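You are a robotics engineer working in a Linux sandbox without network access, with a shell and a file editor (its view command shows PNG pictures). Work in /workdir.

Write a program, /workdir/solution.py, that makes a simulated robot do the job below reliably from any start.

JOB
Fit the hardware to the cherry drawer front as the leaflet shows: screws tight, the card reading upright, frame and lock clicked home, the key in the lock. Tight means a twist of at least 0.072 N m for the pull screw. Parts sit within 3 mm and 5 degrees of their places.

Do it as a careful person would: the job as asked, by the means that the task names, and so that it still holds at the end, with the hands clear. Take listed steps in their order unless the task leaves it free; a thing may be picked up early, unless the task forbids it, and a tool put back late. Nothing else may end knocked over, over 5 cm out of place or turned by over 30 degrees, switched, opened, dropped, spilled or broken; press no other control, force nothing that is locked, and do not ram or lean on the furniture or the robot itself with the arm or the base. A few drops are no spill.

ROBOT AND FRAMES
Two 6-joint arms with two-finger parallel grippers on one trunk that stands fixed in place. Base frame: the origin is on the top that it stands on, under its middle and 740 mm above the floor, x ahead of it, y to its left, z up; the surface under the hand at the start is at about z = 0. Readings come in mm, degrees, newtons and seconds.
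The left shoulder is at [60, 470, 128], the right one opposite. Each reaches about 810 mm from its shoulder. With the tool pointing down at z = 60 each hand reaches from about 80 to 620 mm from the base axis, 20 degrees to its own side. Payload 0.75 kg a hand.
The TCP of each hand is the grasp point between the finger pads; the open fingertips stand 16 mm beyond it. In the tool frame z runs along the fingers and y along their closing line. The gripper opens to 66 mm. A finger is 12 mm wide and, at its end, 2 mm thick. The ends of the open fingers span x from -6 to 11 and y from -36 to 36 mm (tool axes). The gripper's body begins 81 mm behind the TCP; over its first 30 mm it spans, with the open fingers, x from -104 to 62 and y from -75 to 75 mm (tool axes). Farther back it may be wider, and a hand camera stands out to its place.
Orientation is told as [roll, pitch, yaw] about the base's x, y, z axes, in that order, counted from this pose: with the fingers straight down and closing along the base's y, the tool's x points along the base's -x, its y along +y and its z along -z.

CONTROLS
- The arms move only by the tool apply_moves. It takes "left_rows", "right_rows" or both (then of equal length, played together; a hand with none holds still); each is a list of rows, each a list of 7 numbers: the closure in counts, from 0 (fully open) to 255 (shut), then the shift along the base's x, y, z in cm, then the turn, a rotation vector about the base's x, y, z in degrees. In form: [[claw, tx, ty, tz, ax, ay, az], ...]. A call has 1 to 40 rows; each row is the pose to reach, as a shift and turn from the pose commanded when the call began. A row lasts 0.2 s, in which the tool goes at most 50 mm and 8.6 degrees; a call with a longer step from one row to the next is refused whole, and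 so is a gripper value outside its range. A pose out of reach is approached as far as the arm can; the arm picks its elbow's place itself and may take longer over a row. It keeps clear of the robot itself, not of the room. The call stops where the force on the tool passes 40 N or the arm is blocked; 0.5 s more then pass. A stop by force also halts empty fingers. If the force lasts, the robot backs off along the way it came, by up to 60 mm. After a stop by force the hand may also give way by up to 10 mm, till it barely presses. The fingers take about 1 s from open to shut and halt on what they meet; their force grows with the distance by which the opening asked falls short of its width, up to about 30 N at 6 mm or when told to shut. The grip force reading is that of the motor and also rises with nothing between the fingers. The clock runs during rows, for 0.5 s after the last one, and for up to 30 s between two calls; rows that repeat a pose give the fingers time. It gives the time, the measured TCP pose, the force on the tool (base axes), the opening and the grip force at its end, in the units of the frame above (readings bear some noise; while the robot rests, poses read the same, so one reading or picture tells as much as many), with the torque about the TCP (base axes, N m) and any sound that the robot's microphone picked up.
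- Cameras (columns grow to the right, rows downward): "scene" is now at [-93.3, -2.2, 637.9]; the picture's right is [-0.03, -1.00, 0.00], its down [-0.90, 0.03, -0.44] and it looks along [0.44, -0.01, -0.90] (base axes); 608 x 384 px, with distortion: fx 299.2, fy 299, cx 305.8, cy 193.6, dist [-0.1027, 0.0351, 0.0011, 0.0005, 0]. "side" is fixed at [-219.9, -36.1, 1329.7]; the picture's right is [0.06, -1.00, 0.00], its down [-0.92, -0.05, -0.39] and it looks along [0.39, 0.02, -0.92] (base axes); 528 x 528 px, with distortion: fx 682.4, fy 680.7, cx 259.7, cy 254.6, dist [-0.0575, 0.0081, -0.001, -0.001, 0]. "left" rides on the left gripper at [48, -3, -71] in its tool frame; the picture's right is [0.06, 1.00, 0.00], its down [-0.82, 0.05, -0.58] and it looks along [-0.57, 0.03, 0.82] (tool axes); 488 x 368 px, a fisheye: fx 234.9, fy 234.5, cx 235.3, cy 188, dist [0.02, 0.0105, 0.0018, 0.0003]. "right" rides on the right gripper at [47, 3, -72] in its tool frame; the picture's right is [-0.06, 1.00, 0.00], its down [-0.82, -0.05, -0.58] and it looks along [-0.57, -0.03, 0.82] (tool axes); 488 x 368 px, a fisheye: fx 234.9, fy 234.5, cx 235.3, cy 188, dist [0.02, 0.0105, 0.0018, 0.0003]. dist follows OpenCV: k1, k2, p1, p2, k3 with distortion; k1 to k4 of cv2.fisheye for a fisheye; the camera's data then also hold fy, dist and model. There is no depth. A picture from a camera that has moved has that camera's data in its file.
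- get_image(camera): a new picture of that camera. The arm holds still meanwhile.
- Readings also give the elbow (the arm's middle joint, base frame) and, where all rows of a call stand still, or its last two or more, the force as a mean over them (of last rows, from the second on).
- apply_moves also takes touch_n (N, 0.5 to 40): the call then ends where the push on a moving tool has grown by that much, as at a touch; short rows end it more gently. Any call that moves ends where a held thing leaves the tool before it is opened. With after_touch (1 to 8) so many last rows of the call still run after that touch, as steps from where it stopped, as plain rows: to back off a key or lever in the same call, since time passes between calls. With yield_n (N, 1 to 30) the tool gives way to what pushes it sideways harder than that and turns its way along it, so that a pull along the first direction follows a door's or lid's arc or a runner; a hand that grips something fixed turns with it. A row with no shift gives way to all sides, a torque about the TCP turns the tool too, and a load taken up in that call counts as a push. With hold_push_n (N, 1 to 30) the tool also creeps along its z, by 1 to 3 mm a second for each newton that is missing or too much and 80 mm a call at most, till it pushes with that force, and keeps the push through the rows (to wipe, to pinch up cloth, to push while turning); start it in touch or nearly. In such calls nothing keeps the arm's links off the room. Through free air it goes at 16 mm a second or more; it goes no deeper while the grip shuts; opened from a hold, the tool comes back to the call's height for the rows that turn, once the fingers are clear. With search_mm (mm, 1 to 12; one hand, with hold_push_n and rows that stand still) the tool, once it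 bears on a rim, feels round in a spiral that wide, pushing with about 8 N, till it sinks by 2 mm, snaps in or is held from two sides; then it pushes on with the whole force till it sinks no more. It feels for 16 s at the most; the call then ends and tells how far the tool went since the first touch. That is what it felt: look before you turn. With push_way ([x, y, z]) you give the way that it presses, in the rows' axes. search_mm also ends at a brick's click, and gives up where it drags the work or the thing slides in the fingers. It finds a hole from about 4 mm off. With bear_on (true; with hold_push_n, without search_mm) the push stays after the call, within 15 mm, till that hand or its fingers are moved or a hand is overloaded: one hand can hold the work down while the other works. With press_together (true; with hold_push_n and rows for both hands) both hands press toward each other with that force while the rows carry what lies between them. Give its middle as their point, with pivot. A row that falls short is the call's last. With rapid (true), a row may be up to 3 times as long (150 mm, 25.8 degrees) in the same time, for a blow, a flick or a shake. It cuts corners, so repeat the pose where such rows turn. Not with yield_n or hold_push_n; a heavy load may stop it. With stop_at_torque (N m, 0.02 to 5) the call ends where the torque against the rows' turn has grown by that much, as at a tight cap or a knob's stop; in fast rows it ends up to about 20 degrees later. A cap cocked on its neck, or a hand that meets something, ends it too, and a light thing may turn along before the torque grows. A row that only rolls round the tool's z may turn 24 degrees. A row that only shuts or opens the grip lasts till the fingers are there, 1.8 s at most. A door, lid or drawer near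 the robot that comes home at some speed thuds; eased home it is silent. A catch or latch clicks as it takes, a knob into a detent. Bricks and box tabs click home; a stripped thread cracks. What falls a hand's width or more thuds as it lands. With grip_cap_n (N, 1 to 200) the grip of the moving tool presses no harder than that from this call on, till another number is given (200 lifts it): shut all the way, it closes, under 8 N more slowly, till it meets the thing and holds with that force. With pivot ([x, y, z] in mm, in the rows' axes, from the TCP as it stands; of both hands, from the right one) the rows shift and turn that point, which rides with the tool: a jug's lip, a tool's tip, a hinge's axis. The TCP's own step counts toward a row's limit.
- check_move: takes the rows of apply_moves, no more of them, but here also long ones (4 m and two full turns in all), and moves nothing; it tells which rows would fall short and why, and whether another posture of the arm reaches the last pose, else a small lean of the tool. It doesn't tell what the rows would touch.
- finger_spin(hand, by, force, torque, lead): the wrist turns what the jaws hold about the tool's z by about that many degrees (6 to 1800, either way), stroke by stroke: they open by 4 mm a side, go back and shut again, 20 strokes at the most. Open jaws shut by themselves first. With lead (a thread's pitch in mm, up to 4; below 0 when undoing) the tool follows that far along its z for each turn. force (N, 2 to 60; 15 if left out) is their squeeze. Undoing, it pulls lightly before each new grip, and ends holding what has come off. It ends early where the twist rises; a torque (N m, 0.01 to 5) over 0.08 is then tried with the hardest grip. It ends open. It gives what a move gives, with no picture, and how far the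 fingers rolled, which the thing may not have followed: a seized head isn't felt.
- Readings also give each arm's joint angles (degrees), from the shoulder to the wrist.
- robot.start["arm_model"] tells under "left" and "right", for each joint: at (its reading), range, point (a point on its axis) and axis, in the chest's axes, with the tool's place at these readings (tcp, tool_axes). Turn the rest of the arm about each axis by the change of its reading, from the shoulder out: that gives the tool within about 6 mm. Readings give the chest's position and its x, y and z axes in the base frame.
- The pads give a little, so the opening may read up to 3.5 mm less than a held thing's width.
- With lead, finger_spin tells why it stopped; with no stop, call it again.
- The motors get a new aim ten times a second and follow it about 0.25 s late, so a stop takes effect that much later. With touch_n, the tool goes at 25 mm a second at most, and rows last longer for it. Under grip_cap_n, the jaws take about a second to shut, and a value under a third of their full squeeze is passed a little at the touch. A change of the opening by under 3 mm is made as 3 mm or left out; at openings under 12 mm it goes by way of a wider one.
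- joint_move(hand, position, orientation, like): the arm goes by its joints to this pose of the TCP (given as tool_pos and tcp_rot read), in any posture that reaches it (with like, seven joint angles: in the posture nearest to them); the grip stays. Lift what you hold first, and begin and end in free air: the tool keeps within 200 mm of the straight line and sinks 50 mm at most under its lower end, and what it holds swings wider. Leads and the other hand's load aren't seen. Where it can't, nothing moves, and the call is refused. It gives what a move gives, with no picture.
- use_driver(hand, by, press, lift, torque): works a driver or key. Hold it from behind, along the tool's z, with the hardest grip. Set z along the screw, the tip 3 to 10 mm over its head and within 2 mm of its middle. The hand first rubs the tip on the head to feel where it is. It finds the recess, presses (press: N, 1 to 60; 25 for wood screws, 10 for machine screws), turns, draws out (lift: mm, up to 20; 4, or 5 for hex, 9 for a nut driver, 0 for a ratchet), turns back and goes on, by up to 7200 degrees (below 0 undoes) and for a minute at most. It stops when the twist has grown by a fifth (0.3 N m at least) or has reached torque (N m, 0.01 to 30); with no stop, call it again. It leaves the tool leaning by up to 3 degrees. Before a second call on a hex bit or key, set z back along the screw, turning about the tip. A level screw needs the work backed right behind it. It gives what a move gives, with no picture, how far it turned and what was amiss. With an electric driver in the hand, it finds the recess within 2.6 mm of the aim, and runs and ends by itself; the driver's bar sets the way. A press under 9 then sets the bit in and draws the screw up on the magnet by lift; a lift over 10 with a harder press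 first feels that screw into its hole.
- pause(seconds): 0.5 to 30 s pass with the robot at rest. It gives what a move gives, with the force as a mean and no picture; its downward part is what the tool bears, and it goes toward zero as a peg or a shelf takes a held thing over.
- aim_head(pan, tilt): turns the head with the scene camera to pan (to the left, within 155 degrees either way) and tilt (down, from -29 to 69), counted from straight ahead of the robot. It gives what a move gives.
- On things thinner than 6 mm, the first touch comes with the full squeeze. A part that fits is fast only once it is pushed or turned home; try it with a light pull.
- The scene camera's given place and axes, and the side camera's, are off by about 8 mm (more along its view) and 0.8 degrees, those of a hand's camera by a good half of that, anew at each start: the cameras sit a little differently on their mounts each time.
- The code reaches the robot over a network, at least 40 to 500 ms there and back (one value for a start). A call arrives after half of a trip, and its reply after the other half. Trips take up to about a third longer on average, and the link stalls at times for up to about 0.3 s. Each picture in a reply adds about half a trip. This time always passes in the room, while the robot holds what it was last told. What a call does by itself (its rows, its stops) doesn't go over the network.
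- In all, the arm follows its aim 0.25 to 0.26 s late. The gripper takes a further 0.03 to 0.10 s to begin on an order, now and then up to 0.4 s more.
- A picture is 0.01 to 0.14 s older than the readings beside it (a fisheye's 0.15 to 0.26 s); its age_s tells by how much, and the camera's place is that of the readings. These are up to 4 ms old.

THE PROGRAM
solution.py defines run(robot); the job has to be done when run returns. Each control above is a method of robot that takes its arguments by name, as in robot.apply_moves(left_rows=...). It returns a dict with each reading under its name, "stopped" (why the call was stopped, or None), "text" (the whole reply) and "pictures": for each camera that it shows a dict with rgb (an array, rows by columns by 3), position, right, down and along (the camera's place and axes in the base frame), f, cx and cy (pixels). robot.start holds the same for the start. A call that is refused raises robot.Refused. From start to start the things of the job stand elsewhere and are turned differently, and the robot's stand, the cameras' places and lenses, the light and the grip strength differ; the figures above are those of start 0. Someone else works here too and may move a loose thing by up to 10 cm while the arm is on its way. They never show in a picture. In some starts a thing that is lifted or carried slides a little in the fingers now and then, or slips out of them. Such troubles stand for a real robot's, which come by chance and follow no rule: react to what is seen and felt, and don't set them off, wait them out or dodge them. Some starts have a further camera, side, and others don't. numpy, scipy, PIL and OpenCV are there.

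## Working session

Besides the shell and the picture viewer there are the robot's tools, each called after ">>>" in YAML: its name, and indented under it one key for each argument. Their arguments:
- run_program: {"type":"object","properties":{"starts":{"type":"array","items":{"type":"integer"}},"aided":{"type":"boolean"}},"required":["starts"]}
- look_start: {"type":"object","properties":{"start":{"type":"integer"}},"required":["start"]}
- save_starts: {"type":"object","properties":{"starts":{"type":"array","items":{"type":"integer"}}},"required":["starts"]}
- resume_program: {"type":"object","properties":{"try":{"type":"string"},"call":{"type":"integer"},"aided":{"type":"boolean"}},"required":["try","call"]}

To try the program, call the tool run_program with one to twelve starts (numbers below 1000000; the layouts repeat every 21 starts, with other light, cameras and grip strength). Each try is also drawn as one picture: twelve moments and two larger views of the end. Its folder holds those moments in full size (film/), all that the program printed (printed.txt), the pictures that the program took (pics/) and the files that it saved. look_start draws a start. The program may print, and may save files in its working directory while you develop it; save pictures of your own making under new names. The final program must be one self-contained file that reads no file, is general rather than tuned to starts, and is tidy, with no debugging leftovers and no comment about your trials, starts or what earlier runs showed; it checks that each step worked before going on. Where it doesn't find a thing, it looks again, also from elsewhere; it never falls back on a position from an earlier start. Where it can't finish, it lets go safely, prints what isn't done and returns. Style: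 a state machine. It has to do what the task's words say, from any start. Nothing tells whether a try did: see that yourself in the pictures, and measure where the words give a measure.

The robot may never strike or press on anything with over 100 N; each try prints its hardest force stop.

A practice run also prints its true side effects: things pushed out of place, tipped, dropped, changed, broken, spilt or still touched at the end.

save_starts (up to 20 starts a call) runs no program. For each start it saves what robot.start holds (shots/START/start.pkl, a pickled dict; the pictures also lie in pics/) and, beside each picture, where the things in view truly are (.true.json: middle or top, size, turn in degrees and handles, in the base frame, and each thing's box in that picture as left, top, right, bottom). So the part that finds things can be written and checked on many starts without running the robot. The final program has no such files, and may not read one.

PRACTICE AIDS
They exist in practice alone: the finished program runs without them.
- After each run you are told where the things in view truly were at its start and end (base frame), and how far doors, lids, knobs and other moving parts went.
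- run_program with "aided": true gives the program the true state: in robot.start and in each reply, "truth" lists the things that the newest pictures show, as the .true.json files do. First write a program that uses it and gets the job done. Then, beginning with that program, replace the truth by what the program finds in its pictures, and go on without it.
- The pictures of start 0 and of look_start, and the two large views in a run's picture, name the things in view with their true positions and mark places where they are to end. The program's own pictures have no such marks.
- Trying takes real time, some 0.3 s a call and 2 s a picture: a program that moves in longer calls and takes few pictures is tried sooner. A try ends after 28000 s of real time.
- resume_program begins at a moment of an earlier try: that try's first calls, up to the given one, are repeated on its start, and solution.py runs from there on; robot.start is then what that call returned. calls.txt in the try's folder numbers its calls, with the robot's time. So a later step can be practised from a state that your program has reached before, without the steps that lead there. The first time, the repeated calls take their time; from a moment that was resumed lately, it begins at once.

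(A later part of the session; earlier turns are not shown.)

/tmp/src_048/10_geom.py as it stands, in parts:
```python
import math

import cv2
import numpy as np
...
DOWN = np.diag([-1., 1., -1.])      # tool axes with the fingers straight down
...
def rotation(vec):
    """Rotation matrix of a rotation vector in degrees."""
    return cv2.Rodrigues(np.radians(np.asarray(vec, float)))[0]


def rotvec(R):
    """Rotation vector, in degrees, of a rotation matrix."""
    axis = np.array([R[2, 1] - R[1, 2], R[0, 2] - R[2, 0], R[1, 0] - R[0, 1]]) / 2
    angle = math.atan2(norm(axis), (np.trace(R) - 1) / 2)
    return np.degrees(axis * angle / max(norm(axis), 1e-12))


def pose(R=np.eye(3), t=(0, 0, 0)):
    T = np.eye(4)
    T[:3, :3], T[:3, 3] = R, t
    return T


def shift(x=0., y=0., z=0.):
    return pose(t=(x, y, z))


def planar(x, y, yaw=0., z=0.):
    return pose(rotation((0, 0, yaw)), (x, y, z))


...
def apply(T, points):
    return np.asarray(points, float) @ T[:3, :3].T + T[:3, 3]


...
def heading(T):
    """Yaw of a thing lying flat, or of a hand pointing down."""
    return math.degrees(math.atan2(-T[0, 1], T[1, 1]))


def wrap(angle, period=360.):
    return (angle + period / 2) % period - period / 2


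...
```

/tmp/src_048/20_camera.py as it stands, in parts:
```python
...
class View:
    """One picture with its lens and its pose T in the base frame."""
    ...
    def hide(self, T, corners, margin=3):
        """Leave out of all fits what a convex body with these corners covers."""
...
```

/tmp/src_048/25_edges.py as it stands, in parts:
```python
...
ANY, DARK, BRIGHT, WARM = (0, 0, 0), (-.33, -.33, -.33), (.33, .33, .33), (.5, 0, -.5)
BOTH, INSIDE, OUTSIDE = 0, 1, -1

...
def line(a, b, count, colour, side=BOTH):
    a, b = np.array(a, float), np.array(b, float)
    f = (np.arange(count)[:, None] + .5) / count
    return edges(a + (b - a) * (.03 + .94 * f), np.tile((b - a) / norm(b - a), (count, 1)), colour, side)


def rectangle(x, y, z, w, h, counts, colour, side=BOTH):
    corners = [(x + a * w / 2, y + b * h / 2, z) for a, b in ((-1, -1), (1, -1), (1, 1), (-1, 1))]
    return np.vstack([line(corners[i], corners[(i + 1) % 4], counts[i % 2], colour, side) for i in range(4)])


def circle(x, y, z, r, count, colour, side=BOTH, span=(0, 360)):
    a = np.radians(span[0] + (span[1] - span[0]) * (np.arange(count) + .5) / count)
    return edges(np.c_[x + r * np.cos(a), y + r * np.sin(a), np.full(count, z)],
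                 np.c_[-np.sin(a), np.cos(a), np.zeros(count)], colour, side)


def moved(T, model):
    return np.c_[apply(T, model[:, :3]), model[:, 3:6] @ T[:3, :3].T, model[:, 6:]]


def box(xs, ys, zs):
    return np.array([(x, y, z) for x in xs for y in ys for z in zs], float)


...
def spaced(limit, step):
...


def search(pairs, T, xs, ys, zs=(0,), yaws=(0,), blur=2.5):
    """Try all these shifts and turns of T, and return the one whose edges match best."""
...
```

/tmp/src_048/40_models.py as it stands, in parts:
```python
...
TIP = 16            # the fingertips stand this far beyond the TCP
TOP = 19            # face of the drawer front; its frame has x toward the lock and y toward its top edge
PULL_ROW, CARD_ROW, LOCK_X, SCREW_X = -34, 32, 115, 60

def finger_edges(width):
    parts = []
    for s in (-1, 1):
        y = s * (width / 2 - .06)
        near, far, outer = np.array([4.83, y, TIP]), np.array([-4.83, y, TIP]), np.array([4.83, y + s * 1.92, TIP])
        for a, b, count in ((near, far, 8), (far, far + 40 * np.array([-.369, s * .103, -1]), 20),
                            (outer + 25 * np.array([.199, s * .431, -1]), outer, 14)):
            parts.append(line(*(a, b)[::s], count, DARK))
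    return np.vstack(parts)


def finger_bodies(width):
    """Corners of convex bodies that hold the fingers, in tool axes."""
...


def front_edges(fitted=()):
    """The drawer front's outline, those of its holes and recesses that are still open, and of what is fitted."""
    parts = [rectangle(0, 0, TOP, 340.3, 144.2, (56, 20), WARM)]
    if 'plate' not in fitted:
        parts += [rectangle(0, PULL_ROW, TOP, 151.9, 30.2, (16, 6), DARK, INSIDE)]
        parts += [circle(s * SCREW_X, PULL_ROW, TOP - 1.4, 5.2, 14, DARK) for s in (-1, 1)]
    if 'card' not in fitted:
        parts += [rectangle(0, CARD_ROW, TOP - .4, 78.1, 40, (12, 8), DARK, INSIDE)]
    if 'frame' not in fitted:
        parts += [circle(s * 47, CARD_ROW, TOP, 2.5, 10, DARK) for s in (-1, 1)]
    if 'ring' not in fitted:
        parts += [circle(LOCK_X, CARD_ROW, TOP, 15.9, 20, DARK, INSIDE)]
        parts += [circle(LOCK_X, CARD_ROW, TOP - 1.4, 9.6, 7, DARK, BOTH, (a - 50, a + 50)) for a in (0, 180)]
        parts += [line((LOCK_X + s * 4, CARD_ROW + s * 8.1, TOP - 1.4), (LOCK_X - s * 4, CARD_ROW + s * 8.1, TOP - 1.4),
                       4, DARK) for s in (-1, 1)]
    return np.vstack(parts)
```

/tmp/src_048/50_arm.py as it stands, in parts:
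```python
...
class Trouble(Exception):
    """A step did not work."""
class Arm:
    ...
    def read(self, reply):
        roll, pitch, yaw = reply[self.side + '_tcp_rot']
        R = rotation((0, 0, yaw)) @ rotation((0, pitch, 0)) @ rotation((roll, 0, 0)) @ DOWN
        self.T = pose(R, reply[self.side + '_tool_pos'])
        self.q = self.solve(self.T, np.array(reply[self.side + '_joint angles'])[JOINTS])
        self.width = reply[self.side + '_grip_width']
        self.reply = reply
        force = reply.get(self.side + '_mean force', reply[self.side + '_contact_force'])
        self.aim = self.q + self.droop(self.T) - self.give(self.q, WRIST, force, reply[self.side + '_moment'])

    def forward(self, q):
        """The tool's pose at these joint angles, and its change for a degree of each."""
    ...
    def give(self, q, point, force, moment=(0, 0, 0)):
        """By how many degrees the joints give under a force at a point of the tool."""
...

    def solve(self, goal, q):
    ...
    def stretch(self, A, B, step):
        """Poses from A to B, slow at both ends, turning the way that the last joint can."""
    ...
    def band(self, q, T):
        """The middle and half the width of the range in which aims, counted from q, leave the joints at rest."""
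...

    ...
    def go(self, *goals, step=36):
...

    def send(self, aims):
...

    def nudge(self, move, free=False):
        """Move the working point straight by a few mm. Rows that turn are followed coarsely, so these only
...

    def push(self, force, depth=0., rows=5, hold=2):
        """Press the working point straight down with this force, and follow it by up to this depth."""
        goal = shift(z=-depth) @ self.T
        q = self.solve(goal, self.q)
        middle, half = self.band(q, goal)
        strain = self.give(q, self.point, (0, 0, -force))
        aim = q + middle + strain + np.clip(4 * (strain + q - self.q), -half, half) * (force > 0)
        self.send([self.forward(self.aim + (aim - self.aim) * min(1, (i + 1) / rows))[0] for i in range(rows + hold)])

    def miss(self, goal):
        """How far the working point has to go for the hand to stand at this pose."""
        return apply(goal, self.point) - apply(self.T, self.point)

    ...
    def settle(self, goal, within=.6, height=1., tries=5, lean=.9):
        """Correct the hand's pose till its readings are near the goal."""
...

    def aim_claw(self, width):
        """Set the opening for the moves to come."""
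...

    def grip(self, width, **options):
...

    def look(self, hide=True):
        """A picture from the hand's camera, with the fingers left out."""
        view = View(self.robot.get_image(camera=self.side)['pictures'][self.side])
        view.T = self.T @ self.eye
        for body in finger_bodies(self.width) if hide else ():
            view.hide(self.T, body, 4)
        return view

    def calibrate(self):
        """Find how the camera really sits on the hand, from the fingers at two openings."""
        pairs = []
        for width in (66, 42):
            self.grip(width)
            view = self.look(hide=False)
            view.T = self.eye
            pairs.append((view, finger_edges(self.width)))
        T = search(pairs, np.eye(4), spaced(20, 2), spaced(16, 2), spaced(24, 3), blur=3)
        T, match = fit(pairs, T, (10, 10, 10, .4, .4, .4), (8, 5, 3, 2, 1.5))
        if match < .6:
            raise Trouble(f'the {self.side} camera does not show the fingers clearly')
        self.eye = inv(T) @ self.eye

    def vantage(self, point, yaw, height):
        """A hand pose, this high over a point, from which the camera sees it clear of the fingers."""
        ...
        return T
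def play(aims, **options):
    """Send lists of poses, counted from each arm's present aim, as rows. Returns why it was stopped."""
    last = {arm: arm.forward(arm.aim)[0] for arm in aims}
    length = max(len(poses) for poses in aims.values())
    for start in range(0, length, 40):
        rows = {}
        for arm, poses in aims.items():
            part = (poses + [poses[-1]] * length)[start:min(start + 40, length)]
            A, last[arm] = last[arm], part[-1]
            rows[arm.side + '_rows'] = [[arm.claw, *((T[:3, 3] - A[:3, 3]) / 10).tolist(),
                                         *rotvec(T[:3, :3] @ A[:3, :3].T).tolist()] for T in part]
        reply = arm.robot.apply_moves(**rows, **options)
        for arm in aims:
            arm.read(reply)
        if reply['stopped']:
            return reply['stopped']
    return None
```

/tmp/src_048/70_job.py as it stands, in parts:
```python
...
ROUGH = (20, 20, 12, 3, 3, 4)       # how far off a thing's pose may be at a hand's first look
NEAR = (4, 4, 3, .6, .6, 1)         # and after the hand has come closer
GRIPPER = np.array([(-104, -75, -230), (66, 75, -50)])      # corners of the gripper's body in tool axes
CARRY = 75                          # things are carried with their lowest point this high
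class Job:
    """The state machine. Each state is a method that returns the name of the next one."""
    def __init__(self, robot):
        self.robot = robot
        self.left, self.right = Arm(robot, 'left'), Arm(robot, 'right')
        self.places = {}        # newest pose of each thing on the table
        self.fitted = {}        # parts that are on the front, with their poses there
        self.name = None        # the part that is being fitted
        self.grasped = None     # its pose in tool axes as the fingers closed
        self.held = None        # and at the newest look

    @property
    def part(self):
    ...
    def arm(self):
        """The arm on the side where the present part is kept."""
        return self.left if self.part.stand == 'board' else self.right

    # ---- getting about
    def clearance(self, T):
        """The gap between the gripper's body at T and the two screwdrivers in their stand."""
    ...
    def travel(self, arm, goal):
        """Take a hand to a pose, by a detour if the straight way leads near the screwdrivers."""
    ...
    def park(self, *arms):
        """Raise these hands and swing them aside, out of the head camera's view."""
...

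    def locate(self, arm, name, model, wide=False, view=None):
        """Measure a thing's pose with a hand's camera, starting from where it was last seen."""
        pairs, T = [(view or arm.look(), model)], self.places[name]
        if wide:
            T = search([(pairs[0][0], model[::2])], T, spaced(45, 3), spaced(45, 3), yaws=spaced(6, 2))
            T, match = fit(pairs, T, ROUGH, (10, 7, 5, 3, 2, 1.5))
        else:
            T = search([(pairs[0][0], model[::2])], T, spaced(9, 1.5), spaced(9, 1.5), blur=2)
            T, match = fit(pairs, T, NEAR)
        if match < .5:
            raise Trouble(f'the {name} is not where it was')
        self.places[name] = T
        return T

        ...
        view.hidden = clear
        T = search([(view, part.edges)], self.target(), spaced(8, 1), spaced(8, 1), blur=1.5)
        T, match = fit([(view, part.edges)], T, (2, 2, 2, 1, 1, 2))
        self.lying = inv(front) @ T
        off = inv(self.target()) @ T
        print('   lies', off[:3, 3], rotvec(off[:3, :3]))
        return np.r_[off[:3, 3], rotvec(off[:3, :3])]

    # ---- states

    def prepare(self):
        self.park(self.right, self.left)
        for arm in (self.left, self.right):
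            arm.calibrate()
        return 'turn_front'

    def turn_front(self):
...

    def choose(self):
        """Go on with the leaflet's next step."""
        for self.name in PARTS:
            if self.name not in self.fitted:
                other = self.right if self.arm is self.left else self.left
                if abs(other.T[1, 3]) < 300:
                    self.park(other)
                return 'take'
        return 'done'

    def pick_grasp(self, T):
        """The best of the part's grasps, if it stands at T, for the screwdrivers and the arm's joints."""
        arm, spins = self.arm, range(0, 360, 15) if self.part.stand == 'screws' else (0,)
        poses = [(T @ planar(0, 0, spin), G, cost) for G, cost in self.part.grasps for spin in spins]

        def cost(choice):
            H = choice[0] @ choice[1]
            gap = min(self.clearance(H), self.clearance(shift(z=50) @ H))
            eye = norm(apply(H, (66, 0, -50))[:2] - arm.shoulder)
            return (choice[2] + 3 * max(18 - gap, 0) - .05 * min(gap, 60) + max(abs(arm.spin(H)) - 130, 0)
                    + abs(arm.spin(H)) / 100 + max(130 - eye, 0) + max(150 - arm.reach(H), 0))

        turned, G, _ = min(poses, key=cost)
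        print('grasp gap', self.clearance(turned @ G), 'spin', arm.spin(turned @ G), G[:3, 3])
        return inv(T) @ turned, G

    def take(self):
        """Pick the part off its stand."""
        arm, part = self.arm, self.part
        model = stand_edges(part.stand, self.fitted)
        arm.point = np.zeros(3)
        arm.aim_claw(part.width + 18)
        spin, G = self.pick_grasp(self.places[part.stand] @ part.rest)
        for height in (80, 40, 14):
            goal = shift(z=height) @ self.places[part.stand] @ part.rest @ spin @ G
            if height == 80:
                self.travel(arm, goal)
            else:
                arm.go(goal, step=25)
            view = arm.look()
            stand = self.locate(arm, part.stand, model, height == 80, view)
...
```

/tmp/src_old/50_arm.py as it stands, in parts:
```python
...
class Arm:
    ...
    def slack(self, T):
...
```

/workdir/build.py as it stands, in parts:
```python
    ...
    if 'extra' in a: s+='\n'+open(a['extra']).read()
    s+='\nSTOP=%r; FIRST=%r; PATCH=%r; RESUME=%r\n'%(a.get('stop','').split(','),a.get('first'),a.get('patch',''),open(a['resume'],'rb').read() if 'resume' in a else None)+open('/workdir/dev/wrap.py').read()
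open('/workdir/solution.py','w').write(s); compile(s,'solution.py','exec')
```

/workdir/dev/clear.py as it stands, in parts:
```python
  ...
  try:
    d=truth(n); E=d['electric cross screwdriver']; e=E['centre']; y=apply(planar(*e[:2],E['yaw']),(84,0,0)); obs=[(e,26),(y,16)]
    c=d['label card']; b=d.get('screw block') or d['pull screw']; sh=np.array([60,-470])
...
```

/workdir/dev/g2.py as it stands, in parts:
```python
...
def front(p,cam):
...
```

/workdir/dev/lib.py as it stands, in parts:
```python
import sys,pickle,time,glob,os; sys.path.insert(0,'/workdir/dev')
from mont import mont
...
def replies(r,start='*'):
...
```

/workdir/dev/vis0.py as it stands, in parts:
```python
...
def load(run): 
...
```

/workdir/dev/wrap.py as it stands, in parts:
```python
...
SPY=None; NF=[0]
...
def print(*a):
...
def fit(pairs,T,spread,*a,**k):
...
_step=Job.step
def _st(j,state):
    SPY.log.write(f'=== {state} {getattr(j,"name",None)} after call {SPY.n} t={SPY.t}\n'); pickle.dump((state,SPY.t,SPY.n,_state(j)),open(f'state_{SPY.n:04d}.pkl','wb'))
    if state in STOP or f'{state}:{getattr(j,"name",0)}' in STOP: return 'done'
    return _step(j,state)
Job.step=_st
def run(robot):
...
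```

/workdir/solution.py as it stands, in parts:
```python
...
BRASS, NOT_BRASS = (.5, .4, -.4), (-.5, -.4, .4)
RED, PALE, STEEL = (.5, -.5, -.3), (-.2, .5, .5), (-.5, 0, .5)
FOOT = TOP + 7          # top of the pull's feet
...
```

View /tmp/m.png

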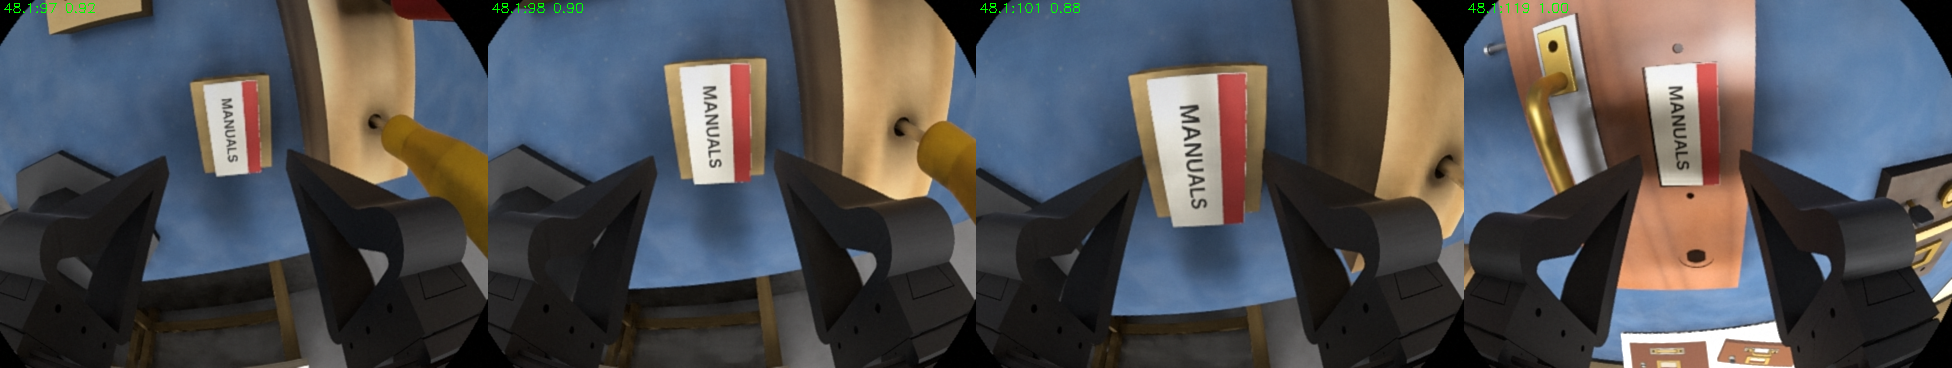

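```bash
cd /workdir && cat > src/45_parts.py <<'E'


def grasp(x, z, yaw=0, lean=0):
    """A hand pose with the fingertips at (x, 0, z), leaning toward its camera's side."""
    return planar(x, 0, yaw, z) @ pose(rotation((0, -lean, 0)) @ DOWN) @ shift(z=-TIP)


def sides(profile, colour):
    """The outline of a round upright thing as seen from -x; the profile lists (r0, z0, r1, z1, points)."""
    return np.vstack([line(*((0, s * r0, z0), (0, s * r1, z1))[::-s], count, colour)
                      for r0, z0, r1, z1, count in profile for s in (-1, 1)])


def drum(*rings):
    """Corners of a round body with these (radius, height) rings."""
    return np.vstack([circle(0, 0, z, r, 10, ANY)[:, :3] for r, z in rings])


@dataclass
class Part:
    """A piece of hardware. Its frame lies in the middle of the face that it rests on when fitted."""
    stand: str                  # what it is kept on
    rest: np.ndarray            # its pose there
    home: np.ndarray            # its pose on the front
    entry: float                # how far it goes into its hole or recess
    width: float                # between the fingers
    grasps: list                # hand poses, each with what it costs
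    body: np.ndarray            # corners of its hull
    edges: np.ndarray           # what shows of it from above
    turn: float = .4            # how far it may be turned as it enters
    shank: np.ndarray = None    # what shows of it in the hand, if that differs
    hole: np.ndarray = None     # the opening in another part that it goes into, in its own frame
    loose: tuple = (1, 1.5, .15, .7, .7, 2)     # how far it may shift and turn as the fingers close


def screw(side):
    return Part('screws', shift(0, 20 * side, 21), planar(SCREW_X * side, PULL_ROW, 90 + 90 * side, FOOT - 13), 13, 8.8,
                [(grasp(0, 16, 0, lean), lean / 2) for lean in (10, 20, 30)], drum((2.5, 0), (4.4, 18), (4.4, 22)),
                np.vstack([circle(0, 0, 21.2, 4.4, 14, ANY, BOTH, (-100, 100)),
                           circle(0, 0, 18, 4.4, 10, ANY, BOTH, (110, 250)), circle(0, 0, 22, 2.7, 14, ANY)]), 180,
                np.vstack([sides([(2.5, 1, 2.5, 10, 10)], STEEL), circle(0, 0, .3, 2.25, 10, BLUE, BOTH, (115, 245)),
                           circle(0, 0, 22, 2.65, 16, DARK)]),
                circle(0, 0, 13, 3.05, 28, DARK), (1.2, 1.2, .15, 4, 3, .01))


SLOT = rectangle(0, 0, 0, 7.5, 2.5, (6, 3), DARK)
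PARTS = {
    'plate': Part('board', shift(0, -26, 24), shift(0, PULL_ROW, TOP - 1.4), 1.4, 28, [(grasp(-16, 0), 0)],
                  box((-75, 75), (-14, 14), (0, 3)),
                  np.vstack([rectangle(0, 0, 3, 149.7, 27.8, (30, 8), ANY, INSIDE)]
                            + [circle(s * SCREW_X, 0, 3, 5.5, 14, ANY) for s in (-1, 1)])),
    'pull': Part('board', shift(0, 90, 16), shift(0, PULL_ROW, FOOT - 4), 6, 11, [(grasp(-8, 22), 0)],
                 box((-70, 70), (-9, 9), (-6, 36)),
                 np.vstack([circle(-SCREW_X, 0, 4, 3.05, 12, ANY)]
                           + [line((s * 69.4, -s * 8.4, 4), (s * 69.4, s * 8.4, 4), 8, ANY, INSIDE) for s in (-1, 1)]
                           + [line(*((a, s * 8.4, 4), (b, s * 8.4, 4))[::-s], count, ANY, INSIDE)
                              for s in (-1, 1) for a, b, count in ((-69.4, -36, 12), (60, 69.4, 4))]
                           + [line((s * 32, s * 5.5, 30.5), (-s * 32, s * 5.5, 30.5), 14, ANY) for s in (-1, 1)])),
    'near screw': screw(-1),
    'far screw': screw(1),
    'card': Part('card', shift(z=30), shift(0, CARD_ROW, TOP - 2.5), 2.5, 38,
                 [(grasp(x, abs(lean) / 14 - .9, yaw, lean), max(-lean, 1.5 * lean) / 2 + abs(x) / 4)
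                  for x in (-24, -12, 0, 12, 24) for yaw in (0, 180) for lean in (-30, -20, -10, 0, 10, 20)],
                 box((-38, 38), (-19, 19), (0, 2)),
                 np.vstack([line((-38, -19, 2), (38, -19, 2), 20, BRIGHT, INSIDE),
                            line((38, 8.4, 2), (-38, 8.4, 2), 20, PALE),
                            line((38, -19, 2), (38, 8, 2), 10, BRIGHT, INSIDE),
                            line((-38, 8, 2), (-38, -19, 2), 10, BRIGHT, INSIDE)]), .3),
    'frame': Part('board', shift(0, 35, 16), shift(0, CARD_ROW, TOP), 7, 48, [(grasp(0, 1.2), 0)],
                  box((-52, 52), (-24, 24), (-7, 6)),
                  np.vstack([rectangle(0, 0, 5.4, 102.7, 47.4, (22, 12), ANY, INSIDE),
                             rectangle(0, 0, 5.4, 72, 32.4, (14, 8), ANY, OUTSIDE)])),
    'ring': Part('board', shift(0, -85, 24), shift(LOCK_X, CARD_ROW, TOP - 1.4), 1.4, 30, [(grasp(0, 1.2), 0)],
                 drum((15.5, 0), (15.5, 4)),
                 np.vstack([circle(0, 0, 4, 15.05, 36, BRASS), circle(0, 0, 4, 9.8, 24, NOT_BRASS)]), 180),
    'lock': Part('board', shift(-60, -85, 22), shift(LOCK_X, CARD_ROW, TOP + 2.6), 18, 24, [(grasp(0, -2), 0)],
                 drum((10, -18), (12.5, 0), (12.5, 6)),
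                 np.vstack([circle(0, 0, 4.6, 12, 20, ANY, INSIDE), moved(shift(z=6), SLOT)]), 1.5),
    'key': Part('board', shift(60, -85, 3), shift(LOCK_X, CARD_ROW, TOP + 8.6 - 18), 18, 6, [(grasp(0, 25, 0, 20), 0)],
                np.vstack([box((-3.5, 3.5), (-1, 1), (0,)), box((-11, 11), (-3, 3), (30, 44))]),
                np.vstack([line((-3.5, -1, 0), (-3.5, -1, 12), 8, BRASS), line((-3.5, 1, 12), (-3.5, 1, 0), 8, BRASS),
                           line((-3.5, .5, 0), (-3.5, -.5, 0), 4, BRASS)]), 1.5, hole=moved(shift(z=18), SLOT)),
}
STEPS = ['plate', 'pull', 'near screw', 'far screw', 'tightening', 'card', 'frame', 'ring', 'lock', 'key']
CARD_GRIP = 6       # newtons; a harder grip buckles it
SNAP_SPAN = {'frame': 38, 'lock': 9}        # opening of the fingers that press these parts home


def quartered(*parts):
    return np.vstack([moved(planar(0, 0, yaw), part) for yaw in (0, 90, 180, 270) for part in parts])


# The electric screwdriver's frame lies in the tip of its bit.
DRIVER_REST, DRIVER_GRASP = shift(z=6), pose(rotation((0, 0, 90)) @ DOWN, (0, 0, 164))
DRIVER_WIDTH, DRIVER_WEIGHT = 42, 3.4
DRIVER_CAP = quartered(line((1.25, -1.25, 220), (5.25, -1.25, 220), 3, PALE),
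                       line((5.25, -1.25, 220), (5.25, 1.25, 220), 2, PALE),
                       line((5.25, 1.25, 220), (1.25, 1.25, 220), 3, PALE),
                       line((20.75, -16, 216.6), (20.75, 16, 216.6), 10, RED, INSIDE))
DRIVER_FACE = np.vstack([line(*((s * 20, -19.6, z), (s * 20, -19.6, z + 58))[::s], 14, RED)
                         for s in (-1, 1) for z in (94, 152)]
                        + [line((x, -18.4, 88), (x + 7, -18.4, 88), 5, RED) for x in (-12, 5)])
DRIVER_BIT = sides([(1.2, 1.5, 3.1, 8, 6), (3.25, 10, 3.25, 45, 20), (3.25, 45, 3.25, 84, 10),
                    (7.5, 87.5, 14.5, 94.5, 8)], ANY)
DRIVER_BODIES = box((-21, 21), (-21, 21), (86, 220)), box((-5, 5), (-32, 0), (96, 108))
SEATED, DRIVEN = FOOT + 6.3, FOOT + 1.2     # heights of the bit in a standing screw and in a tight one

# Balls (x, y, z, radius) that hold the two screwdrivers, in their stand's frame.
UPRIGHTS = np.array([(0, 0, z, 26) for z in range(100, 225, 20)] + [(84, 0, z, 16) for z in range(110, 195, 20)])


def block_edges(x, w, h, z, counts):
    """A wooden block's outline: its top's far edges and its foot's near ones."""
    return np.vstack([rectangle(x, 0, z, w, h, counts, WARM, INSIDE), rectangle(x, 0, 0, w, h, counts, WARM, OUTSIDE)])


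STANDS = {'board': rectangle(0, 0, 16, 190, 240, (26, 32), (.4, 0, -.6), INSIDE),
          'screws': block_edges(0, 50, 80, 30, (14, 18)),
          'card': block_edges(0, 80, 60, 22, (14, 12)),
          'driver': block_edges(42, 190, 70, 70, (30, 12))}


def stand_edges(stand, gone=()):
    """A stand's outline and those of the parts that are still on it."""
    return np.vstack([STANDS[stand]] + [moved(part.rest, part.edges) for name, part in PARTS.items()
                                        if part.stand == stand and name not in (*gone, 'key')])
E
python3 - <<'E'
s=open('src/10_geom.py').read()
s=s.replace("import math\n","import math\nfrom dataclasses import dataclass\n")
open('src/10_geom.py','w').write(s)
s=open('src/25_edges.py').read()
s=s.replace("BOTH, INSIDE, OUTSIDE = 0, 1, -1","BRASS, NOT_BRASS, STEEL, BLUE = (.5, .4, -.4), (-.5, -.4, .4), (-.5, 0, .5), (0, 0, 1)\nRED, PALE = (.5, -.5, -.3), (-.2, .5, .5)\nBOTH, INSIDE, OUTSIDE = 0, 1, -1")
open('src/25_edges.py','w').write(s)
s=open('src/40_models.py').read()
s=s.replace("PULL_ROW, CARD_ROW,","FOOT = TOP + 7      # top of the fitted pull's feet\nPULL_ROW, CARD_ROW,")
s=s.replace("""    if 'card' not in fitted:""","""    if 'pull' in fitted:
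        parts += [rectangle(0, PULL_ROW, TOP + 3, 149.5, 27.6, (30, 8), ANY, INSIDE)]
    if 'card' not in fitted:""")
s=s.replace("""    return np.vstack(parts)
""","""    return np.vstack(parts)
""")
s=s.replace("""                       4, DARK) for s in (-1, 1)]
""","""                       4, DARK) for s in (-1, 1)]
    else:
        parts += [circle(LOCK_X, CARD_ROW, TOP + 2.6, 15.05, 30, BRASS, INSIDE)]
""")
open('src/40_models.py','w').write(s)
s=open('src/50_arm.py').read()
a=s.index("    def push(self"); b=s.index("    def miss(")
s=s[:a]+'''    def push(self, goal, force, rows=4, hold=3):
        """Go toward a near pose while the working point presses straight down with this force."""
        q = self.solve(goal, self.q)
        middle, half = self.band(q, goal)
        strain = self.give(q, self.point, (0, 0, -force))
        aim = q + middle + strain + np.clip(4 * (strain + q - self.q), -half, half) * (force > 0)
        self.send([self.forward(self.aim + (aim - self.aim) * min(1, (i + 1) / rows))[0] for i in range(rows + hold)])

    def reaches(self, goal):
        """Whether the arm can come down to this pose without meeting the robot."""
        way = self.stretch(self.T, shift(z=120) @ goal, 100)[::-3][::-1] + [goal]
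        reply = self.robot.check_move(**{self.side + '_rows': self.rows(self.forward(self.aim)[0], way)})
        return 'last pose' not in reply['text']

    def rows(self, start, poses):
        return [[self.claw, *((T[:3, 3] - start[:3, 3]) / 10).tolist(), *rotvec(T[:3, :3] @ start[:3, :3].T).tolist()]
                for T in poses]

'''+s[b:]
s=s.replace('''            A, last[arm] = last[arm], part[-1]
            rows[arm.side + '_rows'] = [[arm.claw, *((T[:3, 3] - A[:3, 3]) / 10).tolist(),
                                         *rotvec(T[:3, :3] @ A[:3, :3].T).tolist()] for T in part]
''','''            rows[arm.side + '_rows'], last[arm] = arm.rows(last[arm], part), part[-1]
''')
s=s.replace("        self.reply = reply\n","        self.reply = reply\n        self.sounds += reply.get('heard') or ''\n")
s=s.replace("view.hide(self.T, body, 4)","view.hide(self.T, body, 2)")
s=s.replace('''    def look(self, hide=True):
        """A picture from the hand's camera, with the fingers left out."""
        view = View(self.robot.get_image(camera=self.side)['pictures'][self.side])
        view.T = self.T @ self.eye
        for body in finger_bodies(self.width) if hide else ():
            view.hide(self.T, body, 2)
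        return view
''','''    def picture(self):
        reply = self.robot.get_image(camera=self.side)
        self.sounds += reply.get('heard') or ''
        view = View(reply['pictures'][self.side])
        view.T = self.T @ self.eye
        return view

    def look(self, view=None):
        """A picture from the hand's camera, with the fingers left out."""
        view = view or self.picture()
        for body in finger_bodies(self.width):
            view.hide(self.T, body, 2)
        return view
''').replace("self.look(hide=False)","self.picture()")
open('src/50_arm.py','w').write(s)
E
grep -n "heard" runs/048_start*/log.txt | cut -c1-30,130-220 | head; python3 - <<'E'
import sys; sys.path.insert(0,'/workdir/dev')
from lib import *
import json
print([[t['yaw'] for t in json.load(open(f'/workdir/shots/{n}/pics/000_scene.true.json'))['things'] if t['name'].startswith('electric cross screwdriver') and 'yaw' in t] for n in range(20)])
print([(n,k,o['heard']) for n,k,kw,o in replies(48,1)+replies(48,0) if 'heard' in o])
E
```

```text
runs/048_start1/log.txt:577:27ard: snap']
runs/048_start1/log.txt:578:> 
runs/048_start1/log.txt:764:36rd: snap']
runs/048_start1/log.txt:765:> 
runs/048_start2/log.txt:695:33: snap']
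runs/048_start2/log.txt:696:> 
runs/048_start2/log.txt:896:42: snap']
runs/048_start2/log.txt:897:> 
[[-99.0], [-89.0], [-116.0], [-80.0], [-123.0], [-94.0], [-61.0], [-84.0], [-84.0], [-80.0], [-87.0], [-86.0], [-60.0], [-87.0], [-56.0], [-107.0], [-96.0], [-125.0], [-78.0], [-72.0]]
[(274, 'apply_moves', 'snap'), (361, 'apply_moves', 'snap')]
```

```bash
cd /workdir && python3 - <<'E'
s=open('src/70_job.py').read()
a=s.index("    def locate(self"); b=s.index("    # ---- states")
s=s[:a]+'''    def locate(self, arm, name, model, wide=False, view=None, spread=None):
        """Measure a thing's pose with a hand's camera, starting from where it was last seen."""
        pairs, T = [(view or arm.look(), model)], self.places[name]
        if wide:
            T = search([(pairs[0][0], model[::2])], T, spaced(45, 3), spaced(45, 3), yaws=spaced(6, 2))
            T, match = fit(pairs, T, spread or ROUGH, (10, 7, 5, 3, 2, 1.5))
        else:
            T = search([(pairs[0][0], model[::2])], T, spaced(9, 1.5), spaced(9, 1.5), blur=2)
            T, match = fit(pairs, T, spread or NEAR)
        if match < .5:
            raise Trouble(f'the {name} is not where it was')
        self.places[name] = T
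        return T

    def target(self):
        """Where the present part belongs, in the base frame."""
        return self.places['front'] @ self.part.home

    def offset(self, T):
        """The shift and turn of the present part, standing at T, from its place."""
        off = inv(self.target()) @ T
        return np.r_[off[:3, 3], rotvec(off[:3, :3])]

    def feel(self):
        """Measure how the part sits in the hand. Returns the picture, with the part left out."""
        arm, part, view = self.arm, self.part, self.arm.look()
        T, match = fit([(view, part.edges if part.shank is None else part.shank)], arm.T @ self.grasped, part.loose)
        view.hide(T, part.body, 2)
        self.held = inv(arm.T) @ T
        arm.point = apply(self.held, (0, 0, part.body[:, 2].min()))
        print('held', (inv(self.grasped) @ self.held)[:3, 3], rotvec((inv(self.grasped) @ self.held)[:3, :3]))
        return view

    def sight(self, wide=False):
        """Look at the held part and the front. Returns the part's shift and turn from its place."""
        view = self.feel()
        self.locate(self.arm, 'front', front_edges(self.done), wide, view)
        if self.part.hole is not None:
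            T, match = fit([(view, self.part.hole)], self.target(), (.6, .6, .01, .01, .01, .01), (3, 2, 1.5))
            self.places['front'] = T @ inv(self.part.home)
        print('   off', self.offset(self.arm.T @ self.held))
        return self.offset(self.arm.T @ self.held)

    def inspect(self):
        """Look at the part where it lies on the front. Returns its shift and turn from its place."""
        part, view = self.part, self.arm.look()
        clear = view.hidden.copy()
        view.hide(self.target(), part.body, 6)
        self.locate(self.arm, 'front', front_edges(self.done), view=view)
        view.hidden = clear
        T = search([(view, part.edges)], self.target(), spaced(8, 1), spaced(8, 1), blur=1.5)
        T, match = fit([(view, part.edges)], T, (2, 2, 2, 1, 1, 2))
        print('   lies', self.offset(T))
        return self.offset(T)

    def feel_driver(self):
        """Measure how the screwdriver sits in the hand. Returns the picture, with it left out."""
        arm, view = self.right, self.right.picture()
        T, match = fit([(view, DRIVER_FACE)], arm.T @ self.grasped, (2, 2, 1, 1, 1, 2))
        self.held = inv(arm.T) @ T
        arm.point = self.held[:3, 3]
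        print('driver', arm.point)
        for body in DRIVER_BODIES:
            view.hide(T, body, 1)
        return arm.look(view)

    def watch(self, azimuth=None):
        """A picture of the bit from between the left fingers, with its pose counted from the front."""
        arm = self.left
        if azimuth is not None:
            goal = self.places['watched front'] @ planar(self.screw, PULL_ROW, azimuth - 90) @ grasp(-87, 46, 0, 28)
            arm.go(*[shift(y=70, z=70) @ goal] * (norm(arm.miss(goal)) > 250), goal)
        view = arm.look()
        view.T = inv(self.locate(arm, 'watched front', front_edges(self.done), azimuth is not None, view)) @ view.T
        return view

    def gauge(self, *views):
        """Find the bit in such pictures, and from that where the front lies for the right arm.
        Two pictures settle it; a single one only trims it. Returns the bit's tip in the front's frame."""
        driver = self.right.T @ self.held
        T = inv(self.places['front']) @ driver
        toward = [(inv(T) @ view.T)[:2, 3] for view in views]
        pairs = [(view, moved(planar(0, 0, math.degrees(math.atan2(-y, -x))), DRIVER_BIT))
                 for view, (x, y) in zip(views, toward)]
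        if len(views) > 1:
            T = search(pairs, T, spaced(8, 1), spaced(8, 1), spaced(8, 2), blur=1.2)
        T, match = fit(pairs, T, (3, 3, 3, 1.5, 1.5, .01) if len(views) > 1 else (.3, .3, .3, .3, .3, .01), (3, 2, 1.5))
        if match < .5:
            raise Trouble('the left camera does not show the bit')
        self.places['front'] = driver @ inv(T)
        print('bit', T[:3, 3], np.degrees(T[:2, 2]))
        return T[:3, 3]

'''+s[b:]
s=s.replace("""        self.fitted = {}        # parts that are on the front, with their poses there
        self.name = None        # the part that is being fitted
        self.grasped = None     # its pose in tool axes as the fingers closed
        self.held = None        # and at the newest look
""","""        self.done = []          # steps of the leaflet that are done
        self.name = None        # the present step
        self.grasped = None     # pose of the held thing in tool axes as the fingers closed
        self.held = None        # and at the newest look
        self.slack = [SCREW_X, -SCREW_X]        # where screws stand that are not tight yet
        self.docked = None      # pose of the screwdriver in its stand
""").replace('''        return self.left if self.part.stand == 'board' else self.right
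''','''        return self.left if self.name in PARTS and self.part.stand == 'board' else self.right

    @property
    def screw(self):
        return self.slack[-1]
''')
a=s.index("    def choose(self")
s=s[:a]+'''    def choose(self):
        """Go on with the leaflet's next step."""
        for self.name in STEPS:
            if self.name not in self.done:
                other = self.right if self.arm is self.left else self.left
                if abs(other.T[1, 3]) < 300:
                    self.park(other)
                return 'take' if self.name in PARTS else 'fetch_driver'
        self.park(self.right, self.left)
        return 'end'

    def pick_grasp(self, T):
        """The best of the part's grasps, if it stands at T, for the screwdrivers and the arm's joints."""
        arm, spins = self.arm, range(0, 360, 15) if self.part.stand == 'screws' else (0,)
        choices = [(planar(0, 0, spin), G, cost) for G, cost in self.part.grasps for spin in spins]

        def cost(choice):
            H = T @ choice[0] @ choice[1]
            gap = min(self.clearance(H), self.clearance(shift(z=50) @ H))
            body = norm(apply(H, (0, 0, -80))[:2] - arm.shoulder)
            return (choice[2] + 3 * max(18 - gap, 0) - .05 * min(gap, 60) + max(abs(arm.spin(H)) - 130, 0)
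                    + abs(arm.spin(H)) / 100 + max(180 - body, 0))

        inward = shift(*5 * (arm.shoulder - T[:2, 3]) / norm(arm.shoulder - T[:2, 3]))
        for spin, G, _ in sorted(choices, key=cost):
            H = T @ spin @ G
            if norm(H[:2, 3] - arm.shoulder) > 230 or arm.reaches(inward @ H):
                print('grasp gap', self.clearance(H), 'spin', arm.spin(H), G[:3, 3], rotvec(G[:3, :3] @ DOWN))
                return spin, G
        raise Trouble(f'the {self.name} is out of reach')

    def find_on_stand(self, spin, wide=False):
        """The part's pose, from a look at its stand."""
        arm, part, view = self.arm, self.part, self.arm.look()
        T = self.locate(arm, part.stand, stand_edges(part.stand, self.done), wide, view) @ part.rest @ spin
        return T if self.name == 'key' else fit([(view, part.edges)], T, (2, 2, .2, .1, .1, 1))[0]

    def take(self):
        """Pick the part off its stand."""
        arm, part, G = self.arm, self.part, None
        arm.point = np.zeros(3)
        arm.aim_claw(part.width + 18)
        for _ in range(2):
            last, (spin, G) = G, self.pick_grasp(self.places[part.stand] @ part.rest)
            if G is not last:
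                self.travel(arm, shift(z=80) @ self.places[part.stand] @ part.rest @ spin @ G)
                T, turn = self.find_on_stand(spin, wide=True), spin
        for height in (40, 14):
            arm.go(shift(z=height) @ T @ G, step=25)
            T = self.find_on_stand(turn)
        arm.settle(shift(z=4) @ T @ G, 1, 1.5)
        arm.settle(T @ G, .8, .5, 7)
        T = self.find_on_stand(turn)
        print('grasp', (inv(T @ G) @ arm.T)[:3, 3])
        self.grasped = inv(arm.T) @ T
        self.grasped[1, 3] = 0
        arm.grip(0, grip_cap_n=CARD_GRIP if self.name == 'card' else 200)
        print('width', arm.width)
        if not -3.6 < arm.width - part.width < 1.5:
            raise Trouble(f'the fingers missed the {self.name}')
        for rise in (6, 12):
            arm.nudge(T[:3, 2] * rise)
        self.feel()
        arm.go(shift(z=CARRY - apply(arm.T, arm.point)[2]) @ arm.T)
        self.feel()
        return 'carry'

    def over_home(self, height):
        """The hand's pose that has the held part this high over its place."""
        return self.target() @ shift(z=height) @ inv(self.held)

    def carry(self):
        self.travel(self.arm, self.over_home(CARRY - TOP + self.part.entry))
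        self.sight(wide=True)
        self.arm.go(self.over_home(self.part.entry + 14), step=25)
        self.sight()
        return 'lay' if self.part.entry < 3 else 'insert'

    def align(self, height, within=.3):
        """Bring the held part this high over its place, looking after every correction."""
        arm = self.arm
        for _ in range(8):
            arm.settle(self.over_home(height), .8 * within, .8, 3, lean=2)
            off = self.sight()
            tip = (inv(self.target()) @ arm.T @ [*arm.point, 1])[:2]
            if abs(off[5]) > self.part.turn or norm(off[3:5]) > 1.5:
                arm.go(self.over_home(height + 4), step=12)
                self.sight()
            elif abs(tip).max() < within and abs(off[2] - height) < 1.2:
                return

    def lay(self):
        """Set a flat part down on its recess."""
        arm, part = self.arm, self.part
        rim = part.entry - min(0, apply(inv(self.held), box((-4.8, 4.8), (0,), (TIP,)))[:, 2].min())
        for _ in range(3):
            self.align(rim + 2)
            arm.nudge(arm.miss(self.over_home(rim - 2)))
            if abs(self.sight()[:2]).max() < .5:
                break
            arm.nudge((0, 0, 4))
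            self.sight()
        return 'let_go'

    def insert(self):
        """Feed a part into its hole, as far as it goes freely."""
        arm, part = self.arm, self.part
        for _ in range(5):
            self.align(part.entry + 2)
            last, height = np.inf, part.entry + 2
            while 1.2 < height < last - 1:
                arm.nudge(arm.miss(self.over_home(max(height - 4.5, -.5))))
                last, height = height, self.sight()[2]
            if height < part.entry - 4:
                return 'let_go'
            # It stands on the rim, which tells how far it is from the camera.
            ray = inv(self.held)[:3, :3] @ (arm.point - arm.eye[:3, 3])
            self.grasped = self.held @ shift(*ray * (part.entry - height) / ray[2])
            arm.nudge((0, 0, 5))
            self.sight()
        raise Trouble(f'the {self.name} does not go into its hole')

    def let_go(self):
        arm = self.arm
        arm.grip(self.part.width + 8, grip_cap_n=200)
        arm.point = np.zeros(3)
        arm.nudge((0, 0, 10))
        arm.go(shift(z=20) @ arm.T)
        return 'press' if self.name in SNAP_SPAN else 'check'

    def press(self):
        """Press the part down with the fingertips till it snaps home."""
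        arm = self.arm
        arm.aim_claw(SNAP_SPAN[self.name])
        arm.point, arm.sounds = np.array([0, 0, TIP]), ''
        top = self.part.body[:, 2].max() + self.inspect()[2]
        arm.go(self.target() @ grasp(0, top + 10))
        top = self.part.body[:, 2].max() + self.inspect()[2]
        arm.settle(self.target() @ grasp(0, top + 2), .4)
        for force in (1, 6, 11, 16):
            arm.push(self.target() @ grasp(0, top - 2), force)
            if 'snap' in arm.sounds:
                break
        arm.push(shift(z=3) @ arm.T, 0)
        arm.go(shift(z=30) @ arm.T)
        if 'snap' not in arm.sounds:
            raise Trouble(f'the {self.name} did not snap home')
        return 'check'

    def check(self):
        self.inspect()
        self.done.append(self.name)
        self.arm.go(shift(z=CARRY + TIP - self.arm.T[2, 3]) @ self.arm.T)
        return 'choose'

    def fetch_driver(self):
        """Take the electric screwdriver from behind and draw it out of its stand."""
        arm, stand = self.right, self.places['driver']
        arm.claw, arm.point = 0, np.zeros(3)
        arm.go(shift(z=max(300 - arm.T[2, 3], 0)) @ arm.T,
               arm.vantage(apply(stand, (10, 0, 226)), heading(stand) + 90, 65), step=48)
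        model = np.vstack([STANDS['driver'], moved(DRIVER_REST, DRIVER_CAP)])
        T = self.locate(arm, 'driver', model, wide=True) @ DRIVER_REST
        for height in (85, 40):
            arm.settle(T @ shift(z=height) @ DRIVER_GRASP, 1.5, 2)
            pairs = [(arm.look(), DRIVER_CAP)]
            T = search(pairs, T, spaced(6, 1), spaced(6, 1), yaws=spaced(12, 2), blur=1.5)
            T, match = fit(pairs, T, (3, 3, 1, .3, .3, 2))
            if match < .6:
                raise Trouble('the screwdriver is not in its stand')
        arm.settle(T @ DRIVER_GRASP, 1, 2)
        arm.grip(0, grip_cap_n=200)
        if abs(arm.width - DRIVER_WIDTH) > 3:
            raise Trouble('the fingers missed the screwdriver')
        self.grasped = inv(arm.T) @ T
        stand = self.locate(arm, 'driver', STANDS['driver'], view=self.feel_driver(), spread=LEVEL)
        self.grasped, self.docked, arm.load = self.held, inv(stand) @ arm.T @ self.held, DRIVER_WEIGHT
        arm.go(arm.T @ shift(z=-80), step=20)
        return 'aim_bit'

    def bit_at(self, height):
        """The right hand's pose that has the bit's tip over the next screw, this high above the table."""
        return self.places['front'] @ shift(self.screw, PULL_ROW, height) @ inv(self.held)

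    def aim_bit(self):
        """Bring the bit just over the screw's head, watched by the left hand's camera."""
        arm = self.right
        self.left.claw, self.left.point = 0, np.zeros(3)
        arm.go(self.bit_at(72), step=30)
        self.locate(arm, 'front', front_edges(self.done), True, self.feel_driver(), LEVEL)
        arm.go(self.bit_at(46), step=20)
        self.feel_driver()
        self.places['watched front'] = self.places['front']
        self.gauge(self.watch(28), self.watch(-28))
        arm.go(self.bit_at(42), step=12)
        for _ in range(5):
            arm.settle(self.bit_at(SEATED + 5.5), .3, 1, 4, lean=3)
            if norm(self.gauge(self.watch())[:2] - (self.screw, PULL_ROW)) < .55:
                break
        return 'drive'

    def drive(self):
        """Press the bit into the screw; the driver runs by itself till its clutch clicks."""
        arm = self.right
        arm.sounds = ''
        for height in (SEATED + 1.5, SEATED - 1):
            arm.nudge(arm.miss(self.bit_at(height)))
        start, height = arm.T, SEATED
        for count in range(10):
            arm.push(shift(z=height - 1.5 - SEATED) @ pose(start[:3, :3], start[:3, 3] + self.way(start)), 5)
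            height = self.gauge(self.watch())[2]
            if 'click' in arm.sounds or count > 2 and height > SEATED - 1:
                break
        tight = 'click' in arm.sounds and abs(height - DRIVEN) < 1.8
        arm.push(shift(z=2) @ arm.T, 0)
        arm.nudge((0, 0, 10))
        arm.go(self.bit_at(72), step=20)
        if not tight:
            raise Trouble('the screw did not run in')
        self.slack.pop()
        return 'aim_bit' if self.slack else 'return_driver'

    def way(self, start):
        return apply(self.bit_at(SEATED), self.right.point) - apply(start, self.right.point)

    def return_driver(self):
        """Put the screwdriver back into its stand."""
        arm = self.right

        def docked(height):
            return self.places['driver'] @ shift(z=height) @ self.docked @ inv(self.held)

        self.park(self.left)
        self.feel_driver()
        arm.go(shift(z=15) @ arm.T, docked(90))
        self.locate(arm, 'driver', STANDS['driver'], True, self.feel_driver(), LEVEL)
        for height in (74, 68, 55):
            arm.settle(docked(height), .8, 1.5, 4, lean=1.5)
            self.locate(arm, 'driver', STANDS['driver'], view=self.feel_driver(), spread=LEVEL)
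            print('dock', arm.miss(docked(height)))
        arm.go(docked(2), step=15)
        arm.settle(docked(0), 1.5, 1, 2, lean=3)
        print('dock', arm.miss(docked(0)))
        arm.grip(66)
        arm.load, arm.point = 0, np.zeros(3)
        arm.go(arm.T @ shift(z=-90), step=25)
        self.done.append(self.name)
        return 'choose'

    def run(self, state='prepare'):
        while state != 'end':
            state = self.step(state)

    def step(self, state):
        return getattr(self, state)()


def run(robot):
    Job(robot).run()
'''
s=s.replace("GRIPPER = ","LEVEL = (20, 20, 4, .2, .2, 4)      # and where too little of it shows to tell its tilt\nGRIPPER = ",1)
open('src/70_job.py','w').write(s)
s=open('dev/wrap.py').read()
s=s.replace("return 'done'","return 'end'")
s=s.replace('''    return _step(j,state)
''','''    try: return _step(j,state)
    except Trouble as e:
        if hasattr(j,'recover'): raise
        print('TROUBLE',state,j.name,str(e)[:110])
        a=j.arm; v=a.look(); fit([(v,front_edges())],j.places['front'],NEAR); SPY.get_image(camera='scene')
        print('truth',[(t['name'],t['centre'],t.get('yaw'),t.get('tilt')) for t in SPY.last if 'yaw' in t and j.name.split()[-1] in t['name']])
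        if j.name not in('card','frame','ring','lock','key'): return 'end'
        a.grip(66,grip_cap_n=200); a.go(shift(z=max(120-a.T[2,3],5))@a.T); j.done.append(j.name); return 'choose'
''')
open('dev/wrap.py','w').write(s)
E
python3 build.py
```

```text
(no output)
```

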